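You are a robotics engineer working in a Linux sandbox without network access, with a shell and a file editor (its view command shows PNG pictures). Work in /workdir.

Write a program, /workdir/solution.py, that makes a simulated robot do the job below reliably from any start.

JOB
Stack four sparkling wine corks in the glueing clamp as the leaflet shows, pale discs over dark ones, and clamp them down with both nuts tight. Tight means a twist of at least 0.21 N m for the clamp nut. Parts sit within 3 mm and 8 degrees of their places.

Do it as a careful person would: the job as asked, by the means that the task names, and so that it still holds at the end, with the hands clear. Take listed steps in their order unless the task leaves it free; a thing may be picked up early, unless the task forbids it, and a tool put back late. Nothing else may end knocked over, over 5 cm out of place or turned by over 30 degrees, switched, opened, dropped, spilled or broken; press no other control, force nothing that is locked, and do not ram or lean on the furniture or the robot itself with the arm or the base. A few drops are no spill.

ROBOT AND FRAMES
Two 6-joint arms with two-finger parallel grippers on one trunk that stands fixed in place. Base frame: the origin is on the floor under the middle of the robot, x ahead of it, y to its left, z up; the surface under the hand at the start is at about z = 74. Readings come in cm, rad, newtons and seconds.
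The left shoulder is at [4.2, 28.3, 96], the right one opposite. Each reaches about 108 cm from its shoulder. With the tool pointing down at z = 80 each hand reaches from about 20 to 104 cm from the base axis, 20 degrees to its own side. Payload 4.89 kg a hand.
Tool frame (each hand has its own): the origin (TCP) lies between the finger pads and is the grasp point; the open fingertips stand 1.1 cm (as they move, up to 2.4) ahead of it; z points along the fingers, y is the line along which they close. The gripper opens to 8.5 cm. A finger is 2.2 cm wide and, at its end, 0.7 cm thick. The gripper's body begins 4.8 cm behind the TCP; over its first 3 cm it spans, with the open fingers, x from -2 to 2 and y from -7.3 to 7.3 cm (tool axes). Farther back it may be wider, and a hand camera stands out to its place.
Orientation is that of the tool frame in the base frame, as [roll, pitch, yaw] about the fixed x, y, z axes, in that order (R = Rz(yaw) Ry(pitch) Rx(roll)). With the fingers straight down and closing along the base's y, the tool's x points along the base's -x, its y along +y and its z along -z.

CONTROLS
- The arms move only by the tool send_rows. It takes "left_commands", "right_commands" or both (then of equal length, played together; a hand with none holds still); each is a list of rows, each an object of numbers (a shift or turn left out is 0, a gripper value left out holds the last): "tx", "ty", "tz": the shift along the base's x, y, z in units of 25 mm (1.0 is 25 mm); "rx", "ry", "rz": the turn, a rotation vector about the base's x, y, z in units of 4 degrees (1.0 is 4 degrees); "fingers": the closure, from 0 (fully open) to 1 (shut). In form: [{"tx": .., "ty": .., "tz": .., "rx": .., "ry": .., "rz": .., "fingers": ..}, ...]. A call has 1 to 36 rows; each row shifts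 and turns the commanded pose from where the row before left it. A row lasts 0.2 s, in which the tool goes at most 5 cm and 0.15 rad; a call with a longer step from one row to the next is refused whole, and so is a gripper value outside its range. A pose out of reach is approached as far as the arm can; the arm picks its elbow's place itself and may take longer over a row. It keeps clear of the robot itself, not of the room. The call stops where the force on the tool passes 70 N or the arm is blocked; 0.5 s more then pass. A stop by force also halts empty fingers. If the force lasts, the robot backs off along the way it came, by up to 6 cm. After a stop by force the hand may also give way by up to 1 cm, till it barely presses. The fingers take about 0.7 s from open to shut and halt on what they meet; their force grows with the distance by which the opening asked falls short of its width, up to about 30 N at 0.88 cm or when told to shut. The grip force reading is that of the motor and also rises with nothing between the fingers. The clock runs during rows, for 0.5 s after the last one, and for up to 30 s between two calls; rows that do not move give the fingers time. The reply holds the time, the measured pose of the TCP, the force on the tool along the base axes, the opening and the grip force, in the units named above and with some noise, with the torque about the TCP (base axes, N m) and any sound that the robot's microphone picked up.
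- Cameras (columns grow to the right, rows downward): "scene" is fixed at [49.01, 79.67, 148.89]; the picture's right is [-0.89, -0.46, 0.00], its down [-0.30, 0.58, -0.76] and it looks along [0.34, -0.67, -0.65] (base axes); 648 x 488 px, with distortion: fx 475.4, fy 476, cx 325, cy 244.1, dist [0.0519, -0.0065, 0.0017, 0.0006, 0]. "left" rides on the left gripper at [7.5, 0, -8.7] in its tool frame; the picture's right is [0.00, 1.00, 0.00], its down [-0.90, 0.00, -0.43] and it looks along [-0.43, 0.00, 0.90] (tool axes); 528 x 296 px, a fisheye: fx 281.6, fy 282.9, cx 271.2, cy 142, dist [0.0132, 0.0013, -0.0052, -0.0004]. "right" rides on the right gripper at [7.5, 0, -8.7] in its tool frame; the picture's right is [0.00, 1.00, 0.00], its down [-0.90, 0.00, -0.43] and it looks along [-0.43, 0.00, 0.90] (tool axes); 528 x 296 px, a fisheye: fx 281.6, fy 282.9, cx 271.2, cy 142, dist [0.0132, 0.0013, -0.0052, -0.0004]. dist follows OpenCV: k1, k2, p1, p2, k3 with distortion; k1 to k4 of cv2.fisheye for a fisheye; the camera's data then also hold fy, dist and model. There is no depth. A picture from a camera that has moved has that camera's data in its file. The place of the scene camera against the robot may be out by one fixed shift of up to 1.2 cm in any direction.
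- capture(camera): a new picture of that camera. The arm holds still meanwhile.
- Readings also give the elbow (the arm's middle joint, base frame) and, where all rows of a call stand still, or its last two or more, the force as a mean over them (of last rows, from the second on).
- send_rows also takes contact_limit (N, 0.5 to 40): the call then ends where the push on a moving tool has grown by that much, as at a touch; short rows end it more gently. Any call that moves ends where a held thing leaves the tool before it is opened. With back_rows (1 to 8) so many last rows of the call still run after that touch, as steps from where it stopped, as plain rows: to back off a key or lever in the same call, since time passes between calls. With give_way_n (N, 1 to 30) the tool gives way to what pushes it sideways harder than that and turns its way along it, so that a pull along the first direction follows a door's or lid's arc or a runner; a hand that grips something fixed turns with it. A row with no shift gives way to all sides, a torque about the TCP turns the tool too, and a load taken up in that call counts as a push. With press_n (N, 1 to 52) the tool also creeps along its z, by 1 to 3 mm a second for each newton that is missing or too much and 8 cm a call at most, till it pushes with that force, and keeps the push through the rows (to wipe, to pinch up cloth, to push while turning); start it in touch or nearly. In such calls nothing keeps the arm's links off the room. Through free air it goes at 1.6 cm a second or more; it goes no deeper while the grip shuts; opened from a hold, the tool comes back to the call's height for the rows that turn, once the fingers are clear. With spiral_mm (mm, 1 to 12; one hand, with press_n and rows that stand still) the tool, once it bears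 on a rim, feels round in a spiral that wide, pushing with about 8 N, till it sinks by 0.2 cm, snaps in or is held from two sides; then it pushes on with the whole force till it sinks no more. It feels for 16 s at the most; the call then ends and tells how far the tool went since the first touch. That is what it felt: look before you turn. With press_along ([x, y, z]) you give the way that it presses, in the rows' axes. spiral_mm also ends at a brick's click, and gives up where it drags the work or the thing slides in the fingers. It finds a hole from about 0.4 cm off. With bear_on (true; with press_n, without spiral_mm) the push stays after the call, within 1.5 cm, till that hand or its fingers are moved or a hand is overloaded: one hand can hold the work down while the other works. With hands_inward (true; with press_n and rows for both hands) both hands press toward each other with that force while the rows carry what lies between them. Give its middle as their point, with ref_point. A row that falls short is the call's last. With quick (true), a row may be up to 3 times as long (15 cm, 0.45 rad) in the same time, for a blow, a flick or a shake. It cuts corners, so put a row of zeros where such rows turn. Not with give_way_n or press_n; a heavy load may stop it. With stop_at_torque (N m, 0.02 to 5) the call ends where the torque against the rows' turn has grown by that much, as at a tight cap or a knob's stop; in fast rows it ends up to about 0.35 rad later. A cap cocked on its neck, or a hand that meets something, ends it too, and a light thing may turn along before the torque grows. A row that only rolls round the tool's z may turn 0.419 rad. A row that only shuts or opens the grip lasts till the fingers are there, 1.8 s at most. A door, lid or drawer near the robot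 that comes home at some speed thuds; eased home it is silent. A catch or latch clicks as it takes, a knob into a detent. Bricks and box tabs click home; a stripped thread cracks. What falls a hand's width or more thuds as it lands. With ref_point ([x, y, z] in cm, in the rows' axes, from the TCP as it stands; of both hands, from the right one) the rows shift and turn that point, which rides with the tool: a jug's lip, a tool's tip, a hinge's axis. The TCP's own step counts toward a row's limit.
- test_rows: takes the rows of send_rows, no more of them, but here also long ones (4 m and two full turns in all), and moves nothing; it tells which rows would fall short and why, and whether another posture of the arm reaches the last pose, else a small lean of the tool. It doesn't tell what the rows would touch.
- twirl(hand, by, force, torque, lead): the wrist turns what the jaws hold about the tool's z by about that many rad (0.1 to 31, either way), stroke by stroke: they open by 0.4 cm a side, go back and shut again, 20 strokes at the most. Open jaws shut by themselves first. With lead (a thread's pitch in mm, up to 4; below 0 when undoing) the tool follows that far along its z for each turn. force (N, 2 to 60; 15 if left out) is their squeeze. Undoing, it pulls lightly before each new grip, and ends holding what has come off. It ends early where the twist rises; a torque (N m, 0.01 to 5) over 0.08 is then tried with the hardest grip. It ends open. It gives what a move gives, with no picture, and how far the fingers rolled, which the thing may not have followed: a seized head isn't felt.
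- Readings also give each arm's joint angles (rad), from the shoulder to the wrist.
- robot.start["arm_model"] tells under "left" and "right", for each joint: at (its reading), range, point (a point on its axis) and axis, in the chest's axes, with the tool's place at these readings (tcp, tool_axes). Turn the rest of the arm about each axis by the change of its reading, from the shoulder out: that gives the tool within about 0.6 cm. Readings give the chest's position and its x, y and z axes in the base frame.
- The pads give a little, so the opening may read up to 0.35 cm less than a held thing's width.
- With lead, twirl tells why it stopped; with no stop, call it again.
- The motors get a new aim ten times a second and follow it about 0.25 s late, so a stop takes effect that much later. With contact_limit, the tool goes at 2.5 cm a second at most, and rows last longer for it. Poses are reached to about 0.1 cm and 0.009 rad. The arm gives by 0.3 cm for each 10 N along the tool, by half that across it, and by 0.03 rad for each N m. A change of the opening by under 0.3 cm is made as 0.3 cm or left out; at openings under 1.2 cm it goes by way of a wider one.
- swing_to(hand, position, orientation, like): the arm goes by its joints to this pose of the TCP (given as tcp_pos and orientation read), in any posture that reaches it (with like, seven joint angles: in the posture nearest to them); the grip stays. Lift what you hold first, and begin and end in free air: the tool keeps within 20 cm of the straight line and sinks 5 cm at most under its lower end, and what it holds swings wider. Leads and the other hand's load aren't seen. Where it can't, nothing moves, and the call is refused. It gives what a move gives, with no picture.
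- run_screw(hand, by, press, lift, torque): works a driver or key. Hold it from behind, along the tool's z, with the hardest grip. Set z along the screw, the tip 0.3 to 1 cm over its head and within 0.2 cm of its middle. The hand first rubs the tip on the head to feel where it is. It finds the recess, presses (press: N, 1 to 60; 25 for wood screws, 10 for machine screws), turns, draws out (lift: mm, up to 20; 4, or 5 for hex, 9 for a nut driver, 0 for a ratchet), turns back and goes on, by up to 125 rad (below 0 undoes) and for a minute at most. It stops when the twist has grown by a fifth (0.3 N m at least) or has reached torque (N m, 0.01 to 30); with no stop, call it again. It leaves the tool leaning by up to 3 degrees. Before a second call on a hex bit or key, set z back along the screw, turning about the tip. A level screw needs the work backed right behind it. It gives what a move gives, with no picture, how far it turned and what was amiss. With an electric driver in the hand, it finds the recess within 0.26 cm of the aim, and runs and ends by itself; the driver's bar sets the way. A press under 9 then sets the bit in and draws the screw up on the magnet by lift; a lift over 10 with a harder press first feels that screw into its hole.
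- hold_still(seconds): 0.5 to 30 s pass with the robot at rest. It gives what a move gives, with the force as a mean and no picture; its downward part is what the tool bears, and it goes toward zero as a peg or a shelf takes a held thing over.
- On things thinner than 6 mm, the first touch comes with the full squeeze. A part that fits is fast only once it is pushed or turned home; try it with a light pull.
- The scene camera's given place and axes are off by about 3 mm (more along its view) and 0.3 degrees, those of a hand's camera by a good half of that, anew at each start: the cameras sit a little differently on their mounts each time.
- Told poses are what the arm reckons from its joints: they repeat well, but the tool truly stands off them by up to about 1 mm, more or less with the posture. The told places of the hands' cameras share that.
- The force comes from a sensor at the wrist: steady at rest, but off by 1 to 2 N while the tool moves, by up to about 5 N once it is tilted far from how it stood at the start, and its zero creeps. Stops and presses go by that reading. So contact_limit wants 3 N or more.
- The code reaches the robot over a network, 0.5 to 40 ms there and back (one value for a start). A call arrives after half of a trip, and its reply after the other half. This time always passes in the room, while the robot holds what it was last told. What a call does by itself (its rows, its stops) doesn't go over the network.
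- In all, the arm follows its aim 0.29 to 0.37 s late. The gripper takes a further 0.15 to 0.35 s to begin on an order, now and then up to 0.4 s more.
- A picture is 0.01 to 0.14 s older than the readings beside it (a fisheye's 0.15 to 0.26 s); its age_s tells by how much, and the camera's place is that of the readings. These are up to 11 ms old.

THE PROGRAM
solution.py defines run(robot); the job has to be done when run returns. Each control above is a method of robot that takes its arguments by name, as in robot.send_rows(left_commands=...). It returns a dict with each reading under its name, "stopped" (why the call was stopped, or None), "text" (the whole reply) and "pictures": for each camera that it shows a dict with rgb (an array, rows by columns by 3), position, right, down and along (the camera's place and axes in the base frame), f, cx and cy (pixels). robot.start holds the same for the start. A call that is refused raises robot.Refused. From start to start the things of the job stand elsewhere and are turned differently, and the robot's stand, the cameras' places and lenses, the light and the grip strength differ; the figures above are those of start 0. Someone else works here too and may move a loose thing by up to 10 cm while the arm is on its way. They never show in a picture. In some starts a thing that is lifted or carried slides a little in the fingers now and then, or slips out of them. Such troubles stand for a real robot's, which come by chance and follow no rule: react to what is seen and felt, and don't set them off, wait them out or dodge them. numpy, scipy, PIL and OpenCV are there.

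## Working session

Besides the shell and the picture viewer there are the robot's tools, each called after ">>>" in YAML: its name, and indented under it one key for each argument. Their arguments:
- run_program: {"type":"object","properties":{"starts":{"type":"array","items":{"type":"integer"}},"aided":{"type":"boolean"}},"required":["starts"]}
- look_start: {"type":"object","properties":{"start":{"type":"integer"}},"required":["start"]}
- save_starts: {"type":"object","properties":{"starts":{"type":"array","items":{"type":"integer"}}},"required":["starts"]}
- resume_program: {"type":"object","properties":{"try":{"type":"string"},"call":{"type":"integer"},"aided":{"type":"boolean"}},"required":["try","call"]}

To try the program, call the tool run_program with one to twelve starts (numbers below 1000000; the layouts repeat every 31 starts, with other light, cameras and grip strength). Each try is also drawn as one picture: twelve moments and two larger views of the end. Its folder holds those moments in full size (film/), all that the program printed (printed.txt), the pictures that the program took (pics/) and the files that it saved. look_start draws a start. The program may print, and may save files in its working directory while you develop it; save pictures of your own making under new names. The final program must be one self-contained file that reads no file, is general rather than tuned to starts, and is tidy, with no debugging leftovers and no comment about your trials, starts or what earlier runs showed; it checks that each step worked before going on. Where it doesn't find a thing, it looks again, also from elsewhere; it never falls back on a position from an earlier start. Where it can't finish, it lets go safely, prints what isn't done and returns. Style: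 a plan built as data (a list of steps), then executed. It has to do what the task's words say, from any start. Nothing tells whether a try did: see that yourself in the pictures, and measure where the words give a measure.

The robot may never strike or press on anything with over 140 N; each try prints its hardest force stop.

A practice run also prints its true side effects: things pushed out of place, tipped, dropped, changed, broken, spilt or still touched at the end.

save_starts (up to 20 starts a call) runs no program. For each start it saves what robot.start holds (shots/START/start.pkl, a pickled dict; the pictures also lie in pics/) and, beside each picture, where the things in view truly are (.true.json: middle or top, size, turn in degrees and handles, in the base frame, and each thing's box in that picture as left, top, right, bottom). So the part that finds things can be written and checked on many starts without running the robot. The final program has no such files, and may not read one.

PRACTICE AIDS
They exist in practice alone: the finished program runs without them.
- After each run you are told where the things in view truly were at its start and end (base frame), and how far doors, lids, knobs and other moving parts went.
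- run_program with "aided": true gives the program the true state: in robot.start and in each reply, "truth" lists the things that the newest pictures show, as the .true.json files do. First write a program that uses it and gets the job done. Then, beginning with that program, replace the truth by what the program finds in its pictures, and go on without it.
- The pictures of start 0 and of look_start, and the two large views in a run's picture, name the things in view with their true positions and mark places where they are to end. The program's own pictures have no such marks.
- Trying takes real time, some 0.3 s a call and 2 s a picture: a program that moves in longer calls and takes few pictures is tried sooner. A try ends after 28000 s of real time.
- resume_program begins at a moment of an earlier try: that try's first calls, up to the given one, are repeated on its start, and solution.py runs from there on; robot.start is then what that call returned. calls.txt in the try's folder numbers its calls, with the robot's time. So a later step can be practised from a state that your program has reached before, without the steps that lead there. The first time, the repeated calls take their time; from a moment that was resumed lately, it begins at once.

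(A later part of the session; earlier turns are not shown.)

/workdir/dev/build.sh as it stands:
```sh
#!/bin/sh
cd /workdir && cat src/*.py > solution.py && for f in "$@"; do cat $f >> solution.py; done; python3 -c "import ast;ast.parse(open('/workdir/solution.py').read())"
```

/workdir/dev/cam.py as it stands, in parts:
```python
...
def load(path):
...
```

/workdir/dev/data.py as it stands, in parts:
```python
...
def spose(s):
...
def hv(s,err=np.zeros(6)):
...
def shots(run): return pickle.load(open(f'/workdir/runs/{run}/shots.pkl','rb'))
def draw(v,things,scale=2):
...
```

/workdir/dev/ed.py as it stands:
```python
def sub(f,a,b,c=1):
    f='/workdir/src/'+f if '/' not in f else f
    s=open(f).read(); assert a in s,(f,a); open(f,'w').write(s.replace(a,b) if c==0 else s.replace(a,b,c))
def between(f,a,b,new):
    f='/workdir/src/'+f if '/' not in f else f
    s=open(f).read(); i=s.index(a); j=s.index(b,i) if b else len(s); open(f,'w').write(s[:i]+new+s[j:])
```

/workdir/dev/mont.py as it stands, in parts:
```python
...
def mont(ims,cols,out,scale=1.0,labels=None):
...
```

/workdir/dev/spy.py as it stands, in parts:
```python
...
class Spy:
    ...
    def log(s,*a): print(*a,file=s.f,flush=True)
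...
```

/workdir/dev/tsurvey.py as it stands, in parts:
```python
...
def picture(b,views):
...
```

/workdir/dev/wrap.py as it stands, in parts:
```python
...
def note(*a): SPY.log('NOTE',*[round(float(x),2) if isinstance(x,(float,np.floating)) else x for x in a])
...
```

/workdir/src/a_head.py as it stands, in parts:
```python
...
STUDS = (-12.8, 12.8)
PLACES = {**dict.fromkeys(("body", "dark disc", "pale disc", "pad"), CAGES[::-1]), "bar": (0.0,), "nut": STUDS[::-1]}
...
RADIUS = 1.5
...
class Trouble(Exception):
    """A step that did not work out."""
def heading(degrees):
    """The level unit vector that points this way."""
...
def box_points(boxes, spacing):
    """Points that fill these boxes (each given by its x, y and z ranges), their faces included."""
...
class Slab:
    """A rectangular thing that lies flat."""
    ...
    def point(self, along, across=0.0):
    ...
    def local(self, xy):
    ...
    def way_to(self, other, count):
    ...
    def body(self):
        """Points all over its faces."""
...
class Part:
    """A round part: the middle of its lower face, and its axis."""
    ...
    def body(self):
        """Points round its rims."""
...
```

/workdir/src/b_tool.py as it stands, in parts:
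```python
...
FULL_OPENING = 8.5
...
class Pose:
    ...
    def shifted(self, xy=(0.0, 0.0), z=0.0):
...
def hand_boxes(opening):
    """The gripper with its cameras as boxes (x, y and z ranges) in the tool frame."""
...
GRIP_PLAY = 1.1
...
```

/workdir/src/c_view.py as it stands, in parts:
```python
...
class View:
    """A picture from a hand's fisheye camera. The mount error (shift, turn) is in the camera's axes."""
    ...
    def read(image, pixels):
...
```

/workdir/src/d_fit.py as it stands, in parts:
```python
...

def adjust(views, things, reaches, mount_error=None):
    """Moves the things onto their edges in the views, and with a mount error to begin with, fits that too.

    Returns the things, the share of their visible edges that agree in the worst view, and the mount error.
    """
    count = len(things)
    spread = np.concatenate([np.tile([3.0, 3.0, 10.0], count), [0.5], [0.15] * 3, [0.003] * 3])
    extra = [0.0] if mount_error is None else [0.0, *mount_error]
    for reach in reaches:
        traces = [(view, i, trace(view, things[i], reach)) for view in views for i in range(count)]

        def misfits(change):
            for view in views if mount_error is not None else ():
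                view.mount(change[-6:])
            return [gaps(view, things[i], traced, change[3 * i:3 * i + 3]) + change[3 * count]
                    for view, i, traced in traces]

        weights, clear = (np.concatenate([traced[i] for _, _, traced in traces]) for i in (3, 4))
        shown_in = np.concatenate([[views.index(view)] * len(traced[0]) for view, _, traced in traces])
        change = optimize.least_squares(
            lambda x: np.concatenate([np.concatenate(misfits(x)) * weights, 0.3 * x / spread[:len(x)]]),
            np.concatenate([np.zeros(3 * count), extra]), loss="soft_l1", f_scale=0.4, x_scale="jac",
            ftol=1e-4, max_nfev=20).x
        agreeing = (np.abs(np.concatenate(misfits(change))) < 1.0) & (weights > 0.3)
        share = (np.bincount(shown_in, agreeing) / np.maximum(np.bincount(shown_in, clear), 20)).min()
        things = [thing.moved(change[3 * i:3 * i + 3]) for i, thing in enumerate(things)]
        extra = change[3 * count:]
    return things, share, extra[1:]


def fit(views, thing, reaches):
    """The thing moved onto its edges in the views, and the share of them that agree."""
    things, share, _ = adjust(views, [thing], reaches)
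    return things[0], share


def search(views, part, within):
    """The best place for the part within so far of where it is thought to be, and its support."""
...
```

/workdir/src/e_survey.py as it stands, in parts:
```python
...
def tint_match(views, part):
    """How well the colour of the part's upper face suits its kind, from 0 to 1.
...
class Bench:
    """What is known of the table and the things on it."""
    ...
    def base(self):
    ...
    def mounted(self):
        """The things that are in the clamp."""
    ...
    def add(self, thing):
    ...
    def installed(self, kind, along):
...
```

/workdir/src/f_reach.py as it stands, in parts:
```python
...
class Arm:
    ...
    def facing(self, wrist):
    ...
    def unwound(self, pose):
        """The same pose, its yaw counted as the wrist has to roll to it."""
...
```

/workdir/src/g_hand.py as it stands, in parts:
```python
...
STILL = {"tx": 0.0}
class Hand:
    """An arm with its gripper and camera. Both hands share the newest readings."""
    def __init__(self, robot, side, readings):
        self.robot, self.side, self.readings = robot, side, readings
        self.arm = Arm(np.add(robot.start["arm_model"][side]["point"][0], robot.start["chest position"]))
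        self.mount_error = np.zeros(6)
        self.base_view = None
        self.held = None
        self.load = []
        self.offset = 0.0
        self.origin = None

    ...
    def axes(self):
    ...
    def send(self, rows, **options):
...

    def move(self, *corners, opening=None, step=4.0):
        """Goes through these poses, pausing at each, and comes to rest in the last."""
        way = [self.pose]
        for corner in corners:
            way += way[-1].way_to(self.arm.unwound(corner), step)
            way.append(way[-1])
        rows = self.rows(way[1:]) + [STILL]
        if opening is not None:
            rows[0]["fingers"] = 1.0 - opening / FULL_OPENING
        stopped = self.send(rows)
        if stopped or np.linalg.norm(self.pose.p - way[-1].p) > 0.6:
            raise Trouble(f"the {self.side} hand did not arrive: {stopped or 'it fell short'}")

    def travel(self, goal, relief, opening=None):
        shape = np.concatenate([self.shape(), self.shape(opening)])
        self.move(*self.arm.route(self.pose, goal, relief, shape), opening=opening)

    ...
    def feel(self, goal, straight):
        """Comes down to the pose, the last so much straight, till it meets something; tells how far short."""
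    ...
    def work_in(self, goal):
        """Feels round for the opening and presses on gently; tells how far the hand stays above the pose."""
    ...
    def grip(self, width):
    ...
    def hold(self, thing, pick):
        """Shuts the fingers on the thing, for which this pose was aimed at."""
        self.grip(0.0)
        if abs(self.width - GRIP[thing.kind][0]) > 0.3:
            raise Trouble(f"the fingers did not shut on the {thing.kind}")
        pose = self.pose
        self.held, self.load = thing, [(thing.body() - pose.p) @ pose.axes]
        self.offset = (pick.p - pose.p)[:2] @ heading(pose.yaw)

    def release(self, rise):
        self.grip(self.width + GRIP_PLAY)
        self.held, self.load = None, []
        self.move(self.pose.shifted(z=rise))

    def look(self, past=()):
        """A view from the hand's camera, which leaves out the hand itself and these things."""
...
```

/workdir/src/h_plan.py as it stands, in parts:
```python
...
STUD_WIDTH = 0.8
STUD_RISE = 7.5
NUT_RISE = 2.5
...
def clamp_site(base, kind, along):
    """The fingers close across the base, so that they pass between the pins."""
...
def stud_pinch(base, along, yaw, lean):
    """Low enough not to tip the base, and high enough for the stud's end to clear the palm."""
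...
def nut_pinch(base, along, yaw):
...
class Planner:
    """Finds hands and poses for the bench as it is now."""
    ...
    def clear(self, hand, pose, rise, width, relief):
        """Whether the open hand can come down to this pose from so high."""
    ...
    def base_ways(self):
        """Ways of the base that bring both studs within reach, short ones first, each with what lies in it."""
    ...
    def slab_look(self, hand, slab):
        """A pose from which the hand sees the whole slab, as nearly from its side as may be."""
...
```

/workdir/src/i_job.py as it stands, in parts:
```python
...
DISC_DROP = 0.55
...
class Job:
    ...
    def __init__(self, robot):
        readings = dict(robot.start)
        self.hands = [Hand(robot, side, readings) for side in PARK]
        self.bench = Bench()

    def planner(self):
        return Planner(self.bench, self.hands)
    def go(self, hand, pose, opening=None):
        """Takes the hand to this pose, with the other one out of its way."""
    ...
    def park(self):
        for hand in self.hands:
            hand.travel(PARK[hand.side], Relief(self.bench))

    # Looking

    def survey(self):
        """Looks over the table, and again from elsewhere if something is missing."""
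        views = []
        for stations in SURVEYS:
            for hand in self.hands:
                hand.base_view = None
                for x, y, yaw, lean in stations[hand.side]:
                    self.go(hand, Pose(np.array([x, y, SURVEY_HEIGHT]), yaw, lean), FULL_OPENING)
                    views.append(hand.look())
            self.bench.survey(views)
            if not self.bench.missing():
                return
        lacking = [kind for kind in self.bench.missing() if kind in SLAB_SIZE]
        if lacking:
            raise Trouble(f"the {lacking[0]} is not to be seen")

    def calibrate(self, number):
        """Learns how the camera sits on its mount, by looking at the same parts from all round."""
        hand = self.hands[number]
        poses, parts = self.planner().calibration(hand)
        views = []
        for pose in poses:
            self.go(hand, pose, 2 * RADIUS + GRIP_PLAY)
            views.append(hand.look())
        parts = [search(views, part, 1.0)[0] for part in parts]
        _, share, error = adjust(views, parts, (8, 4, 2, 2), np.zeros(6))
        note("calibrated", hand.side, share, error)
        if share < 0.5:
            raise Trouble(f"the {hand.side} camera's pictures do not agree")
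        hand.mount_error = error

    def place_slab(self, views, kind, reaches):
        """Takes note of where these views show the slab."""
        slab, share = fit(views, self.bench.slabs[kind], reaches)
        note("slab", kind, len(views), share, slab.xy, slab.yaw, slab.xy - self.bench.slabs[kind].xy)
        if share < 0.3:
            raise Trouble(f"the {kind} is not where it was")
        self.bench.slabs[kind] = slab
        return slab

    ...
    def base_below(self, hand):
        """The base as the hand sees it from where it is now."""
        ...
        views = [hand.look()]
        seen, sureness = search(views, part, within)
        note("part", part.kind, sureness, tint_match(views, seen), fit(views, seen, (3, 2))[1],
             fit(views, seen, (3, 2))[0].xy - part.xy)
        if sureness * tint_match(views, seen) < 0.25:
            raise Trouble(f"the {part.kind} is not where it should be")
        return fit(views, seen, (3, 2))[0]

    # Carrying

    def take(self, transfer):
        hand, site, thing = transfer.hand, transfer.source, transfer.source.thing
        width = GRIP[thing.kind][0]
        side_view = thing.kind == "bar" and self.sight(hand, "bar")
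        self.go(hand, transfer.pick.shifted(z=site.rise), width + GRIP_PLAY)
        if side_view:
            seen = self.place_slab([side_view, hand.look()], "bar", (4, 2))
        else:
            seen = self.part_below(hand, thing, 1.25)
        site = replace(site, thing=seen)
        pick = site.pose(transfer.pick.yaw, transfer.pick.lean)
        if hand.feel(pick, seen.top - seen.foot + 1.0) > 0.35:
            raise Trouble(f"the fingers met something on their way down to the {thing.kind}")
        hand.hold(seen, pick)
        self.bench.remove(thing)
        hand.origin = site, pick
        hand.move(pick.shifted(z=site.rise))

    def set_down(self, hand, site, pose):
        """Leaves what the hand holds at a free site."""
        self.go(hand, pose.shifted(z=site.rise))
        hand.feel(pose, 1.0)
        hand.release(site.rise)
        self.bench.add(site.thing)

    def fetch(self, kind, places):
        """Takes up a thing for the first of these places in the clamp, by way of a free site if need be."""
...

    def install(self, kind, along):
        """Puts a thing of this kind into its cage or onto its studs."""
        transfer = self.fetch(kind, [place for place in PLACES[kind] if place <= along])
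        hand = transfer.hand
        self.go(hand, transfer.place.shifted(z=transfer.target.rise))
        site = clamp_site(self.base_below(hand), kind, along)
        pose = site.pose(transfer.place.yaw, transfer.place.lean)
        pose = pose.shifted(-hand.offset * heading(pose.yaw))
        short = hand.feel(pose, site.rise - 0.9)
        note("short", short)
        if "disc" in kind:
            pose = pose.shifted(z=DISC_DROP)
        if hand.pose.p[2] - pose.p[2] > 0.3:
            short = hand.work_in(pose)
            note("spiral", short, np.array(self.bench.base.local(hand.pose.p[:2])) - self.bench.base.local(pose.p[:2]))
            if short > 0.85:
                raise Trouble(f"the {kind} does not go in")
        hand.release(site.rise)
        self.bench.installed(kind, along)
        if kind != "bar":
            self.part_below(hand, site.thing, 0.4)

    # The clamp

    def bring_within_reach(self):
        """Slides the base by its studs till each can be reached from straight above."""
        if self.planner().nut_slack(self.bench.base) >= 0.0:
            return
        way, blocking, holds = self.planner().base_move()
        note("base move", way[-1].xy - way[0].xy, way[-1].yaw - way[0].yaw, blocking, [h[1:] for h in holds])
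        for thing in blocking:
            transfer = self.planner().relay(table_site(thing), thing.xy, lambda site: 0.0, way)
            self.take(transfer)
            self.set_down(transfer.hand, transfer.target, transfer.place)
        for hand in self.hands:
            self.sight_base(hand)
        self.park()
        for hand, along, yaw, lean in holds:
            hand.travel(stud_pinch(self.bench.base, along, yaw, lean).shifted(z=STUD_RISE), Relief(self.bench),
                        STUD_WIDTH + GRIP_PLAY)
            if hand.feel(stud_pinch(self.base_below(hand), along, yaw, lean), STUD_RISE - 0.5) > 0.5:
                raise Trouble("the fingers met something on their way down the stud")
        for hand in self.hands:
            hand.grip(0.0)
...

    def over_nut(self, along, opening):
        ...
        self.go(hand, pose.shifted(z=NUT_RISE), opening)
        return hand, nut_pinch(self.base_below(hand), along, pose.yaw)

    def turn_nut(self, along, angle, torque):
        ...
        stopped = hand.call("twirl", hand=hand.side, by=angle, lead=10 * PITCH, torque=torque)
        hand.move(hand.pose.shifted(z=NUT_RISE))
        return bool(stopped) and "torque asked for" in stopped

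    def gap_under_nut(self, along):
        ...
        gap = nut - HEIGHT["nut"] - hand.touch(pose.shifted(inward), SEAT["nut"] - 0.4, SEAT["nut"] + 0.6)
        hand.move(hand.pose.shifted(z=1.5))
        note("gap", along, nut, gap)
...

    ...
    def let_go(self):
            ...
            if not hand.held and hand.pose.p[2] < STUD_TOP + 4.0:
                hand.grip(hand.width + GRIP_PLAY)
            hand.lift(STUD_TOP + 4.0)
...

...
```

```bash
cd /workdir && sh dev/build.sh; cat >> dev/data.py <<'EOF'
def state(run,call):
    St=pickle.load(open(f'/workdir/runs/{run}/states.pkl','rb')); s=St[max(k for k in St if k<=call)]
    b=Bench(); b.slabs={t['kind']:Slab(**t) for t in s['slabs']}; b.parts=[Part(**t) for t in s['parts']]
    for k in('stacks','bar_on','nuts_on','rim','fixed'): setattr(b,k,s[k])
    return b
def hvb(s,b):
    pose=spose(s)
    o=[box_points([x],1.5) for x in hand_boxes(min(s.get('w',8.5),8.5)) if x[2][1]>-8]+list(s.get('load',[]))
    return View(s,[pose.p+q@pose.axes.T for q in o]+[t.body() for t in b.mounted()],s['err'])
def masked(v,things,scale=2):
    im=draw(v,things,scale); m=cv2.resize(v.clear,None,fx=scale,fy=scale)<.5; im[m]=im[m]//2+np.array([0,0,60],'u1'); return im
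EOF
cat > tmp/t.py <<'EOF'
import sys; sys.path.insert(0,'dev')
from data import *
ims=[]
for run,pat in(('020_start15','base'),('020_start7','base'),('020_start2','w2.79'),('020_start19','part pad 0.28')):
    L=open(f'runs/{run}/log.txt').read().split('\n')
    i=next(i for i,l in enumerate(L) if ('TROUBLE the base' in l if pat=='base' else pat in l))
    k=int([l for l in L[:i] if ' shot ' in l][-1].split()[2]); s=shots(run)[k]; b=state(run,s['n'])
    print([l[:80] for l in L[i-5:i] if 'NOTE' in l])
    ims.append(masked(hvb(s,b),[b.base]+b.parts))
mont(ims,2,'tmp/a.png',0.7)
EOF
python3 tmp/t.py
```

```text
['NOTE slab base 2 0.0 [83.05 11.29] 88.88 [-0.    0.01]']
['NOTE slab base 2 0.0 [89.39 16.63] 76.72 [ 0.01 -0.  ]']
['NOTE slab base 1 0.96 [88.23 15.04] 80.22 [-0.01  0.01]', 'NOTE part body 0.27 1.0 0.47 [ 1.21 -0.96]']
['NOTE slab base 1 0.89 [85.51  6.94] 101.04 [ 0.07 -0.02]']
```

View /workdir/tmp/a.png

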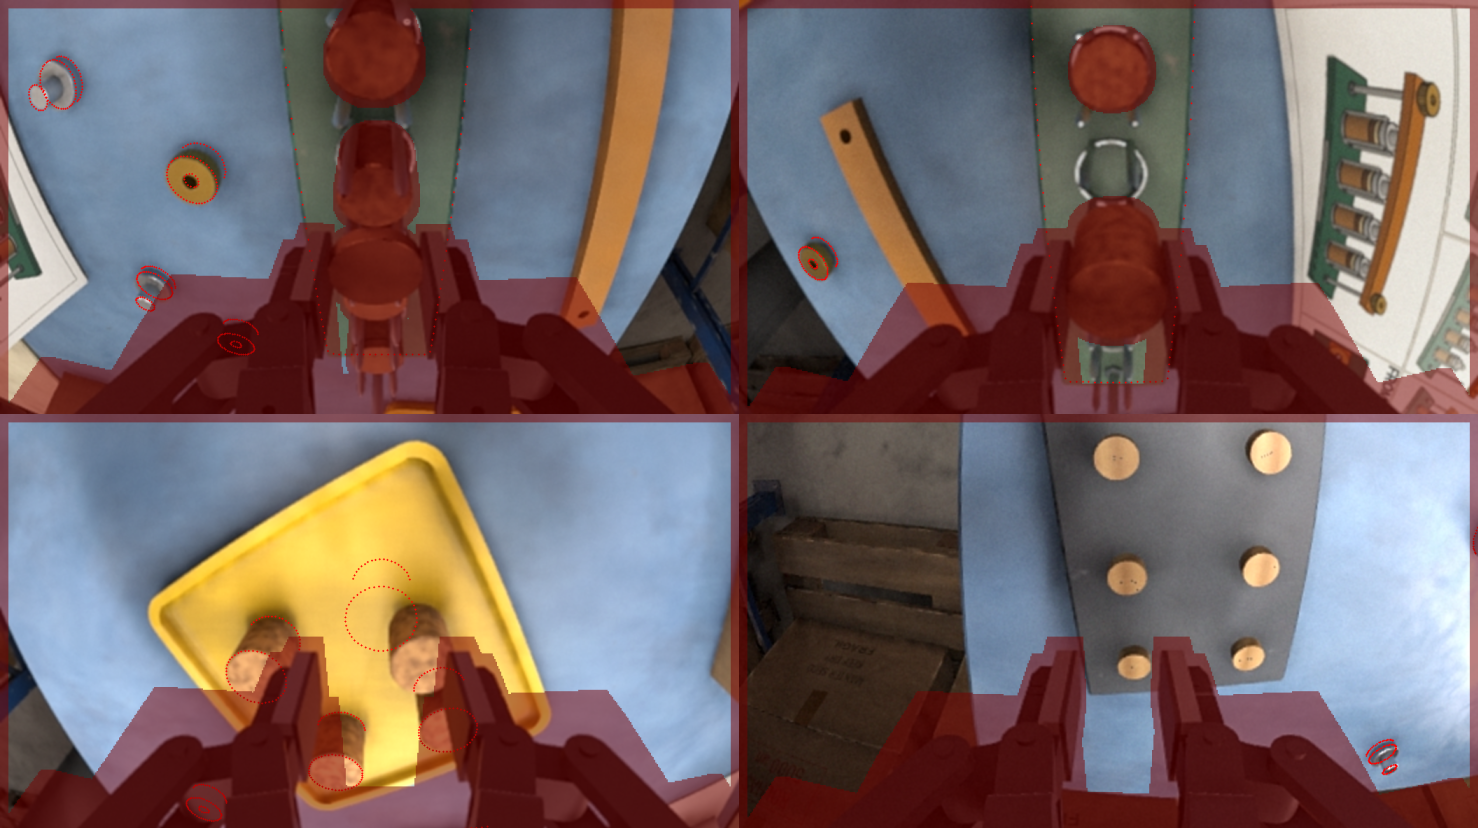

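```bash
cd /workdir && python3 dev/sum.py "pad4" 020_start26 | cut -c1-900; python3 dev/sum.py "body1" 020_start2 | cut -c1-500; cat > tmp/t.py <<'EOF'
import sys; sys.path.insert(0,'dev')
from data import *
ims=[]
S=shots('020_start26'); P=[s for s in S if s['n']>404 and 'part_below' in s['name']]
for s in P[:4]:
    ims.append(draw(hv(s,s['err']),[],1)); print(s['n'],[(t['centre'],t['tilt']) for t in s['truth'] if t['name']=='press pad' and t['centre'][2]<80])
S=shots('020_start2'); P=[s for s in S if s['n']>97 and 'sight' in s['name']]
ims.append(draw(hv(P[0],P[0]['err']),[],1)); print([(t['centre'],t['tilt']) for t in P[0]['truth'] if t['name']=='cork body'])
P=[s for s in S if s['n']>97 and 'survey' in s['name']]; ims.append(draw(hv(P[2],P[2]['err']),[],1))
mont(ims,3,'tmp/a.png',0.9)
EOF
python3 tmp/t.py
```

```text
== 020_start26
pad4@399: P(0.69,1.0,0.72,d0.25) <r-10 move<take<fetc 83.51S> **the part slipped out of the fingers** bas1(0.86,90.19) P(0.3,1.0,0.43,d0.27) **the right hand did not arrive: it fell short** <r-10 feel<set_down< 78.53S> bas1(0.84,90.08) P(0.3,1.0,0.4,d0.36) **the right hand did not arrive: it fell short** <r10 feel<set_down< 78.61S> bas1(0.87,90.18) P(0.31,1.0,0.34,d0.52) **the right hand did not arrive: it fell short** <r10 feel<set_down< 78.45S> bas1(0.86,90.11) P(0.35,0.95,0.35,d1.01) bas2(0.32,89.67) <r10 84.77S> short 1.07 spiral 0.73 [-0.32 0.25] **the right hand did not arrive: it fell short** 
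== 020_start2
body1@84: bas1(0.96,80.22) P(0.27,1.0,0.47,d1.54) bas2(0.88,80.37) <l-0 84.82S> short 5.69 <l-0 work_in<instal 84.31S> **the part slipped out of the fingers** bas1(0.9,80.15) P(0.74,1.0,0.9,d0.01) bas2(0.83,80.29) <l-0 85.76S> short 6.63 <l-2 work_in<instal 79.15S> spiral 0.02 [0.06 0.03] P(0.34,1.0,0.51,d0.04) 
426 []
454 []
482 []
510 []
[([91.6, 45.1, 76.2], 0), ([88.5, 20.7, 82.1], 64), ([85.1, 42.9, 76.2], 0), ([82.9, 49.8, 76.2], 0)]
```

View /workdir/tmp/a.png

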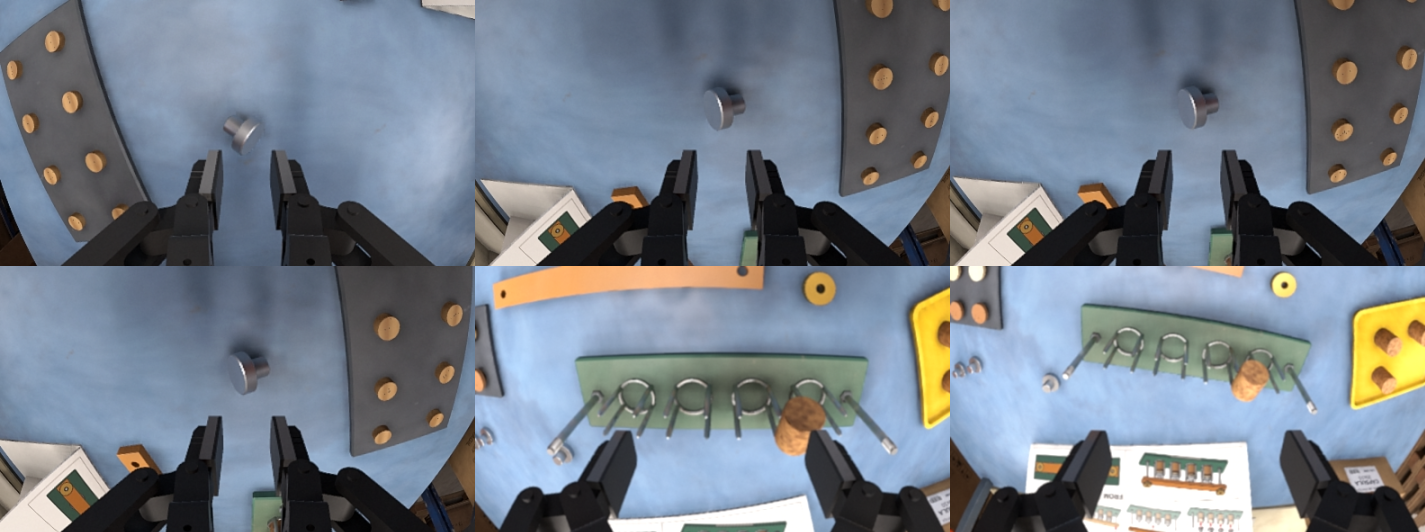

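```bash
cd /workdir
python3 - <<'EOF'
import sys; sys.path.insert(0,'dev')
from ed import *
# move: correct once more
between('g_hand.py','    def move(self','    def travel','''    def move(self, *corners, opening=None):
        """Goes through these poses, pausing at each, and comes to rest in the last."""
        for ahead in (corners, corners[-1:]):
            way = [self.pose]
            for corner in ahead:
                way += way[-1].way_to(self.arm.unwound(corner), 4.0)
                way.append(way[-1])
            rows = self.rows(way[1:]) + [STILL]
            if opening is not None:
                rows[0]["fingers"] = 1.0 - opening / FULL_OPENING
            stopped = self.send(rows)
            off = np.linalg.norm(self.pose.p - way[-1].p)
            if stopped or not 0.4 < off < 2.0:
                break
        if stopped or off > 0.6:
            raise Trouble(f"the {self.side} hand did not arrive: {stopped or 'it fell short'}")

''')
sub('g_hand.py','GRIP[thing.kind][0]) > 0.3:','GRIP[thing.kind][0]) > 0.16:')
sub('g_hand.py','        self.base_view = None\n','        self.base = None\n')
sub('g_hand.py','''    def release(self, rise):
        self.grip(self.width + GRIP_PLAY)
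        self.held, self.load = None, []
        self.move(self.pose.shifted(z=rise))
''','''    def release(self, opening=None):
        self.grip(opening or self.width + GRIP_PLAY)
        self.held, self.load = None, []

    def rise(self, by):
        self.move(self.pose.shifted(z=by))
''')
# fit with a say on how far a thing may give
sub('d_fit.py','def adjust(views, things, reaches, mount_error=None):','def adjust(views, things, reaches, leeway, mount_error=None):')
sub('d_fit.py','np.tile([3.0, 3.0, 10.0], count)','np.tile([leeway, leeway, 3 * leeway], count)')
sub('d_fit.py','def fit(views, thing, reaches):','def fit(views, thing, reaches, leeway=3.0):')
sub('d_fit.py','adjust(views, [thing], reaches)','adjust(views, [thing], reaches, leeway)')
sub('i_job.py','(8, 4, 2, 2), np.zeros(6))','(8, 4, 2, 2), 3.0, np.zeros(6))')
sub('i_job.py','hand.base_view = None','hand.base = None')
between('i_job.py','    def place_slab(','    # Carrying','''    def slab_seen(self, hand, slab, reaches, leeway):
        """The slab as the hand sees it from where it is now."""
        seen, share = fit([hand.look(self.bench.mounted())], slab, reaches, leeway)
        note("slab", slab.kind, 1 + (leeway < 1), share, seen.xy, seen.yaw, seen.xy - slab.xy)
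        if share < 0.3:
            raise Trouble(f"the {slab.kind} is not where it was")
        return seen

    def sight(self, hand, kind):
        """Looks at the whole slab from its side."""
        self.go(hand, self.planner().slab_look(hand, self.bench.slabs[kind]), FULL_OPENING)
        self.bench.add(self.slab_seen(hand, self.bench.slabs[kind], (10, 5, 3, 2), 3.0))
        return self.bench.slabs[kind]

    def sight_base(self, hand):
        hand.base = hand.base or self.sight(hand, "base")

    def slab_below(self, hand, slab, along):
        """The slab, shifted so that this place along it is where the hand sees it from close above."""
        seen = self.slab_seen(hand, slab, (6, 3, 2), 0.15)
        return replace(slab, xy=slab.xy + seen.point(along) - slab.point(along))

    @staticmethod
    def part_below(hand, part):
        """The part as the hand sees it from close above."""
        views = [hand.look()]
        seen, sureness = search(views, part, 1.25)
        seen, share = fit(views, seen, (3, 2))
        note("part", part.kind, sureness, tint_match(views, seen), share, seen.xy - part.xy)
        if sureness < 0.42 or share < 0.3 or not tint_match(views, seen):
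            raise Trouble(f"the {part.kind} is not where it was")
        return seen

''')
between('i_job.py','        side_view = thing.kind','        site = replace(site, thing=seen)','''        bar = thing.kind == "bar" and self.sight(hand, "bar")
        self.go(hand, transfer.pick.shifted(z=site.rise), width + GRIP_PLAY)
        seen = self.slab_below(hand, bar, 0.0) if bar else self.part_below(hand, thing)
''')
sub('i_job.py','''        hand.feel(pose, 1.0)
        hand.release(site.rise)
''','''        hand.feel(pose, 1.0)
        hand.release()
        hand.rise(site.rise)
''')
between('i_job.py','    def install(self','    # The clamp','''    def insert(self, transfer, along):
        """Lowers what the hand holds onto its seat, and lets go of it there."""
        hand, kind = transfer.hand, transfer.target.thing.kind
        self.go(hand, transfer.place.shifted(z=transfer.target.rise))
        site = clamp_site(self.slab_below(hand, hand.base, along), kind, along)
        pose = site.pose(transfer.place.yaw, transfer.place.lean)
        pose = pose.shifted(-hand.offset * heading(pose.yaw))
        short = hand.feel(pose, site.rise - 0.9)
        note("short", short)
        if "disc" in kind:
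            pose = pose.shifted(z=DISC_DROP)
        if hand.pose.p[2] - pose.p[2] > 0.3:
            short = hand.work_in(pose)
            note("spiral", short, np.array(self.bench.base.local(hand.pose.p[:2])) - self.bench.base.local(pose.p[:2]))
            if short > 0.85:
                raise Trouble(f"the {kind} does not go in")
        self.unsure = kind, along
        hand.release()
        hand.rise(site.rise)

    def sits(self, kind, along):
        """Whether the fingers meet something where a thing of this kind has its seat."""
        hand, pose = self.planner().gauge(self.bench.base, kind, along)
        rise = clamp_site(self.bench.base, kind, along).rise
        self.sight_base(hand)
        self.go(hand, pose.shifted(z=rise), 2 * RADIUS + GRIP_PLAY)
        pose = gauge_pinch(self.slab_below(hand, hand.base, along), kind, along, pose.yaw, pose.lean)
        if hand.feel(pose, rise - 0.9) > 0.3:
            raise Trouble("something lies on the clamp")
        hand.grip(2 * RADIUS - 0.5)
        met = hand.width > 2 * RADIUS - 0.25
        note("gauge", hand.width)
        hand.release(2 * RADIUS + GRIP_PLAY)
        hand.rise(rise)
        return met

    def install(self, kind, along):
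        """Puts a thing of this kind into its cage or onto its studs."""
        if self.unsure != (kind, along) or not self.sits(kind, along):
            self.unsure = None
            self.insert(self.fetch(kind, [place for place in PLACES[kind] if place <= along]), along)
        self.bench.installed(kind, along)

''')
sub('i_job.py','        self.bench = Bench()\n','        self.bench = Bench()\n        self.unsure = None\n')
sub('i_job.py','stud_pinch(self.base_below(hand), along, yaw, lean), STUD_RISE - 0.5) > 0.5:','stud_pinch(base, along, yaw, lean), STUD_RISE - 0.5) > 0.5:')
sub('i_job.py','''            if hand.feel(stud_pinch(base''','''            base = self.slab_below(hand, hand.base, along)
            if hand.feel(stud_pinch(base''')
sub('i_job.py','''        for hand in self.hands:
            hand.release(STUD_RISE)
''','''        for hand in self.hands:
            hand.release()
        for hand in self.hands:
            hand.rise(STUD_RISE)
''')
sub('i_job.py','nut_pinch(self.base_below(hand), along, pose.yaw)','nut_pinch(self.slab_below(hand, hand.base, along), along, pose.yaw)')
sub('i_job.py','hand.move(hand.pose.shifted(z=NUT_RISE))','hand.rise(NUT_RISE)')
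sub('i_job.py','hand.move(hand.pose.shifted(z=1.5))','hand.rise(1.5)')
sub('i_job.py','hand.grip(hand.width + GRIP_PLAY)','hand.release()')
EOF
sh dev/build.sh; cat > tmp/t.py <<'EOF'
import sys; sys.path.insert(0,'dev')
from data import *
from tsurvey import picture
ims=[]
for i in(2,7,8,13,14,15,16,19,23,26,27,29):
    run=f'020_start{i}'; b=state(run,17); pickle.dump(b,open(f'tmp/bench{i}.pkl','wb'))
    if i in(8,23,29): ims.append(picture(b,[hv(s) for s in shots(run)[:7]])[:,40:-60])
mont(ims,3,'tmp/a.png',1.1)
EOF
python3 tmp/t.py
```

```text
(no output)
```

View /workdir/tmp/a.png

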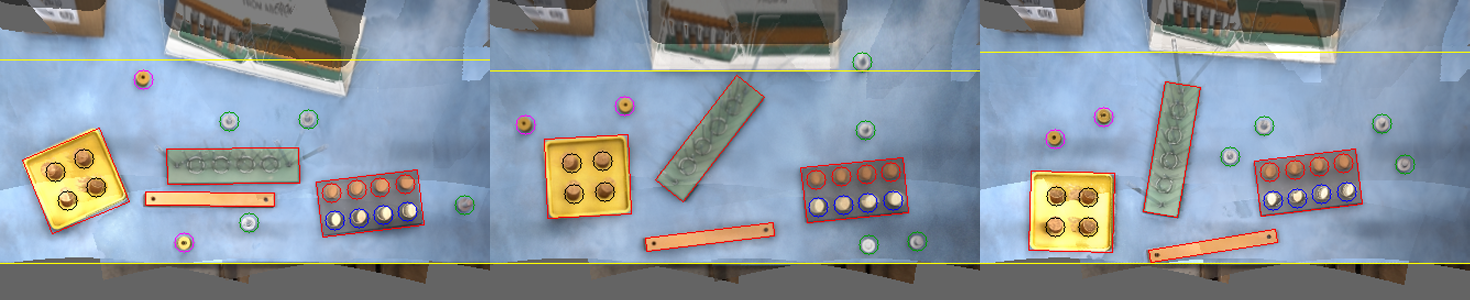

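```bash
cd /workdir && cat > tmp/t.py <<'EOF'
import sys; sys.path.insert(0,'dev')
from data import *
class Fake:
    def __init__(s,i): s.start=pickle.load(open(f'shots/{i}/start.pkl','rb'))
for i in(23,29):
    b=pickle.load(open(f'tmp/bench{i}.pkl','rb')); R=Fake(i); H=[Hand(R,s,dict(R.start)) for s in('left','right')]
    pl=Planner(b,H); W=sorted(itertools.islice(pl.base_ways(),150),key=lambda o:o[0]); print(i,b.base,len(W))
    for c,way,bl in W[:3]: print(round(c,1),way[-1].xy-b.base.xy,way[-1].yaw-b.base.yaw,[t.kind for t in bl])
    for h in H:
        for along in STUDS:
            ok=[(l,t) for l in(0,12,22,30,37,43) for t in(0,20,-20,40,-40,65,-65,90,-90) if pl.clear(h,stud_pinch(b.base,along,h.arm.facing(b.base.point(along))+t,l),STUD_RISE,STUD_WIDTH,pl.relief(along))]
            print(h.side,b.base.point(along),ok[:7],len(ok))
EOF
python3 tmp/t.py
```

```text
23 Slab(kind='base', xy=array([88.6 , 14.11]), yaw=np.float64(142.1767612282171), foot=74.0) 150
23.4 [-11.   3.] 0.0 ['bar']
23.7 [-11.   4.] 0.0 ['bar']
23.8 [-11.   2.] -4.0 ['bar']
left [98.71  6.26] [(22, 0), (22, -20), (30, -20)] 3
left [78.49 21.96] [(0, 0), (0, 20), (0, -20), (0, 40), (0, -40), (0, 65), (0, -65)] 51
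right [98.71  6.26] [] 0
right [78.49 21.96] [(22, 0), (22, 20), (22, -20), (30, 0), (30, 20), (30, -20), (30, -40)] 15
29 Slab(kind='base', xy=array([86.15, 20.52]), yaw=np.float64(170.17968864584697), foot=74.0) 150
16.5 [-6.  6.] 20.0 ['nut']
16.6 [-6.  7.] 16.0 ['nut']
17.2 [-6.  7.] 20.0 ['nut']
left [98.77 18.34] [(22, 0), (22, 20), (22, -20), (30, 0), (30, 40)] 5
left [73.54 22.71] [(0, 0), (0, 20), (0, -20), (0, 40), (0, -40), (0, 65), (0, -65)] 54
right [98.77 18.34] [] 0
right [73.54 22.71] [(12, 0), (12, 20), (12, -20), (12, 40), (12, -40), (22, 0), (22, 20)] 27
```

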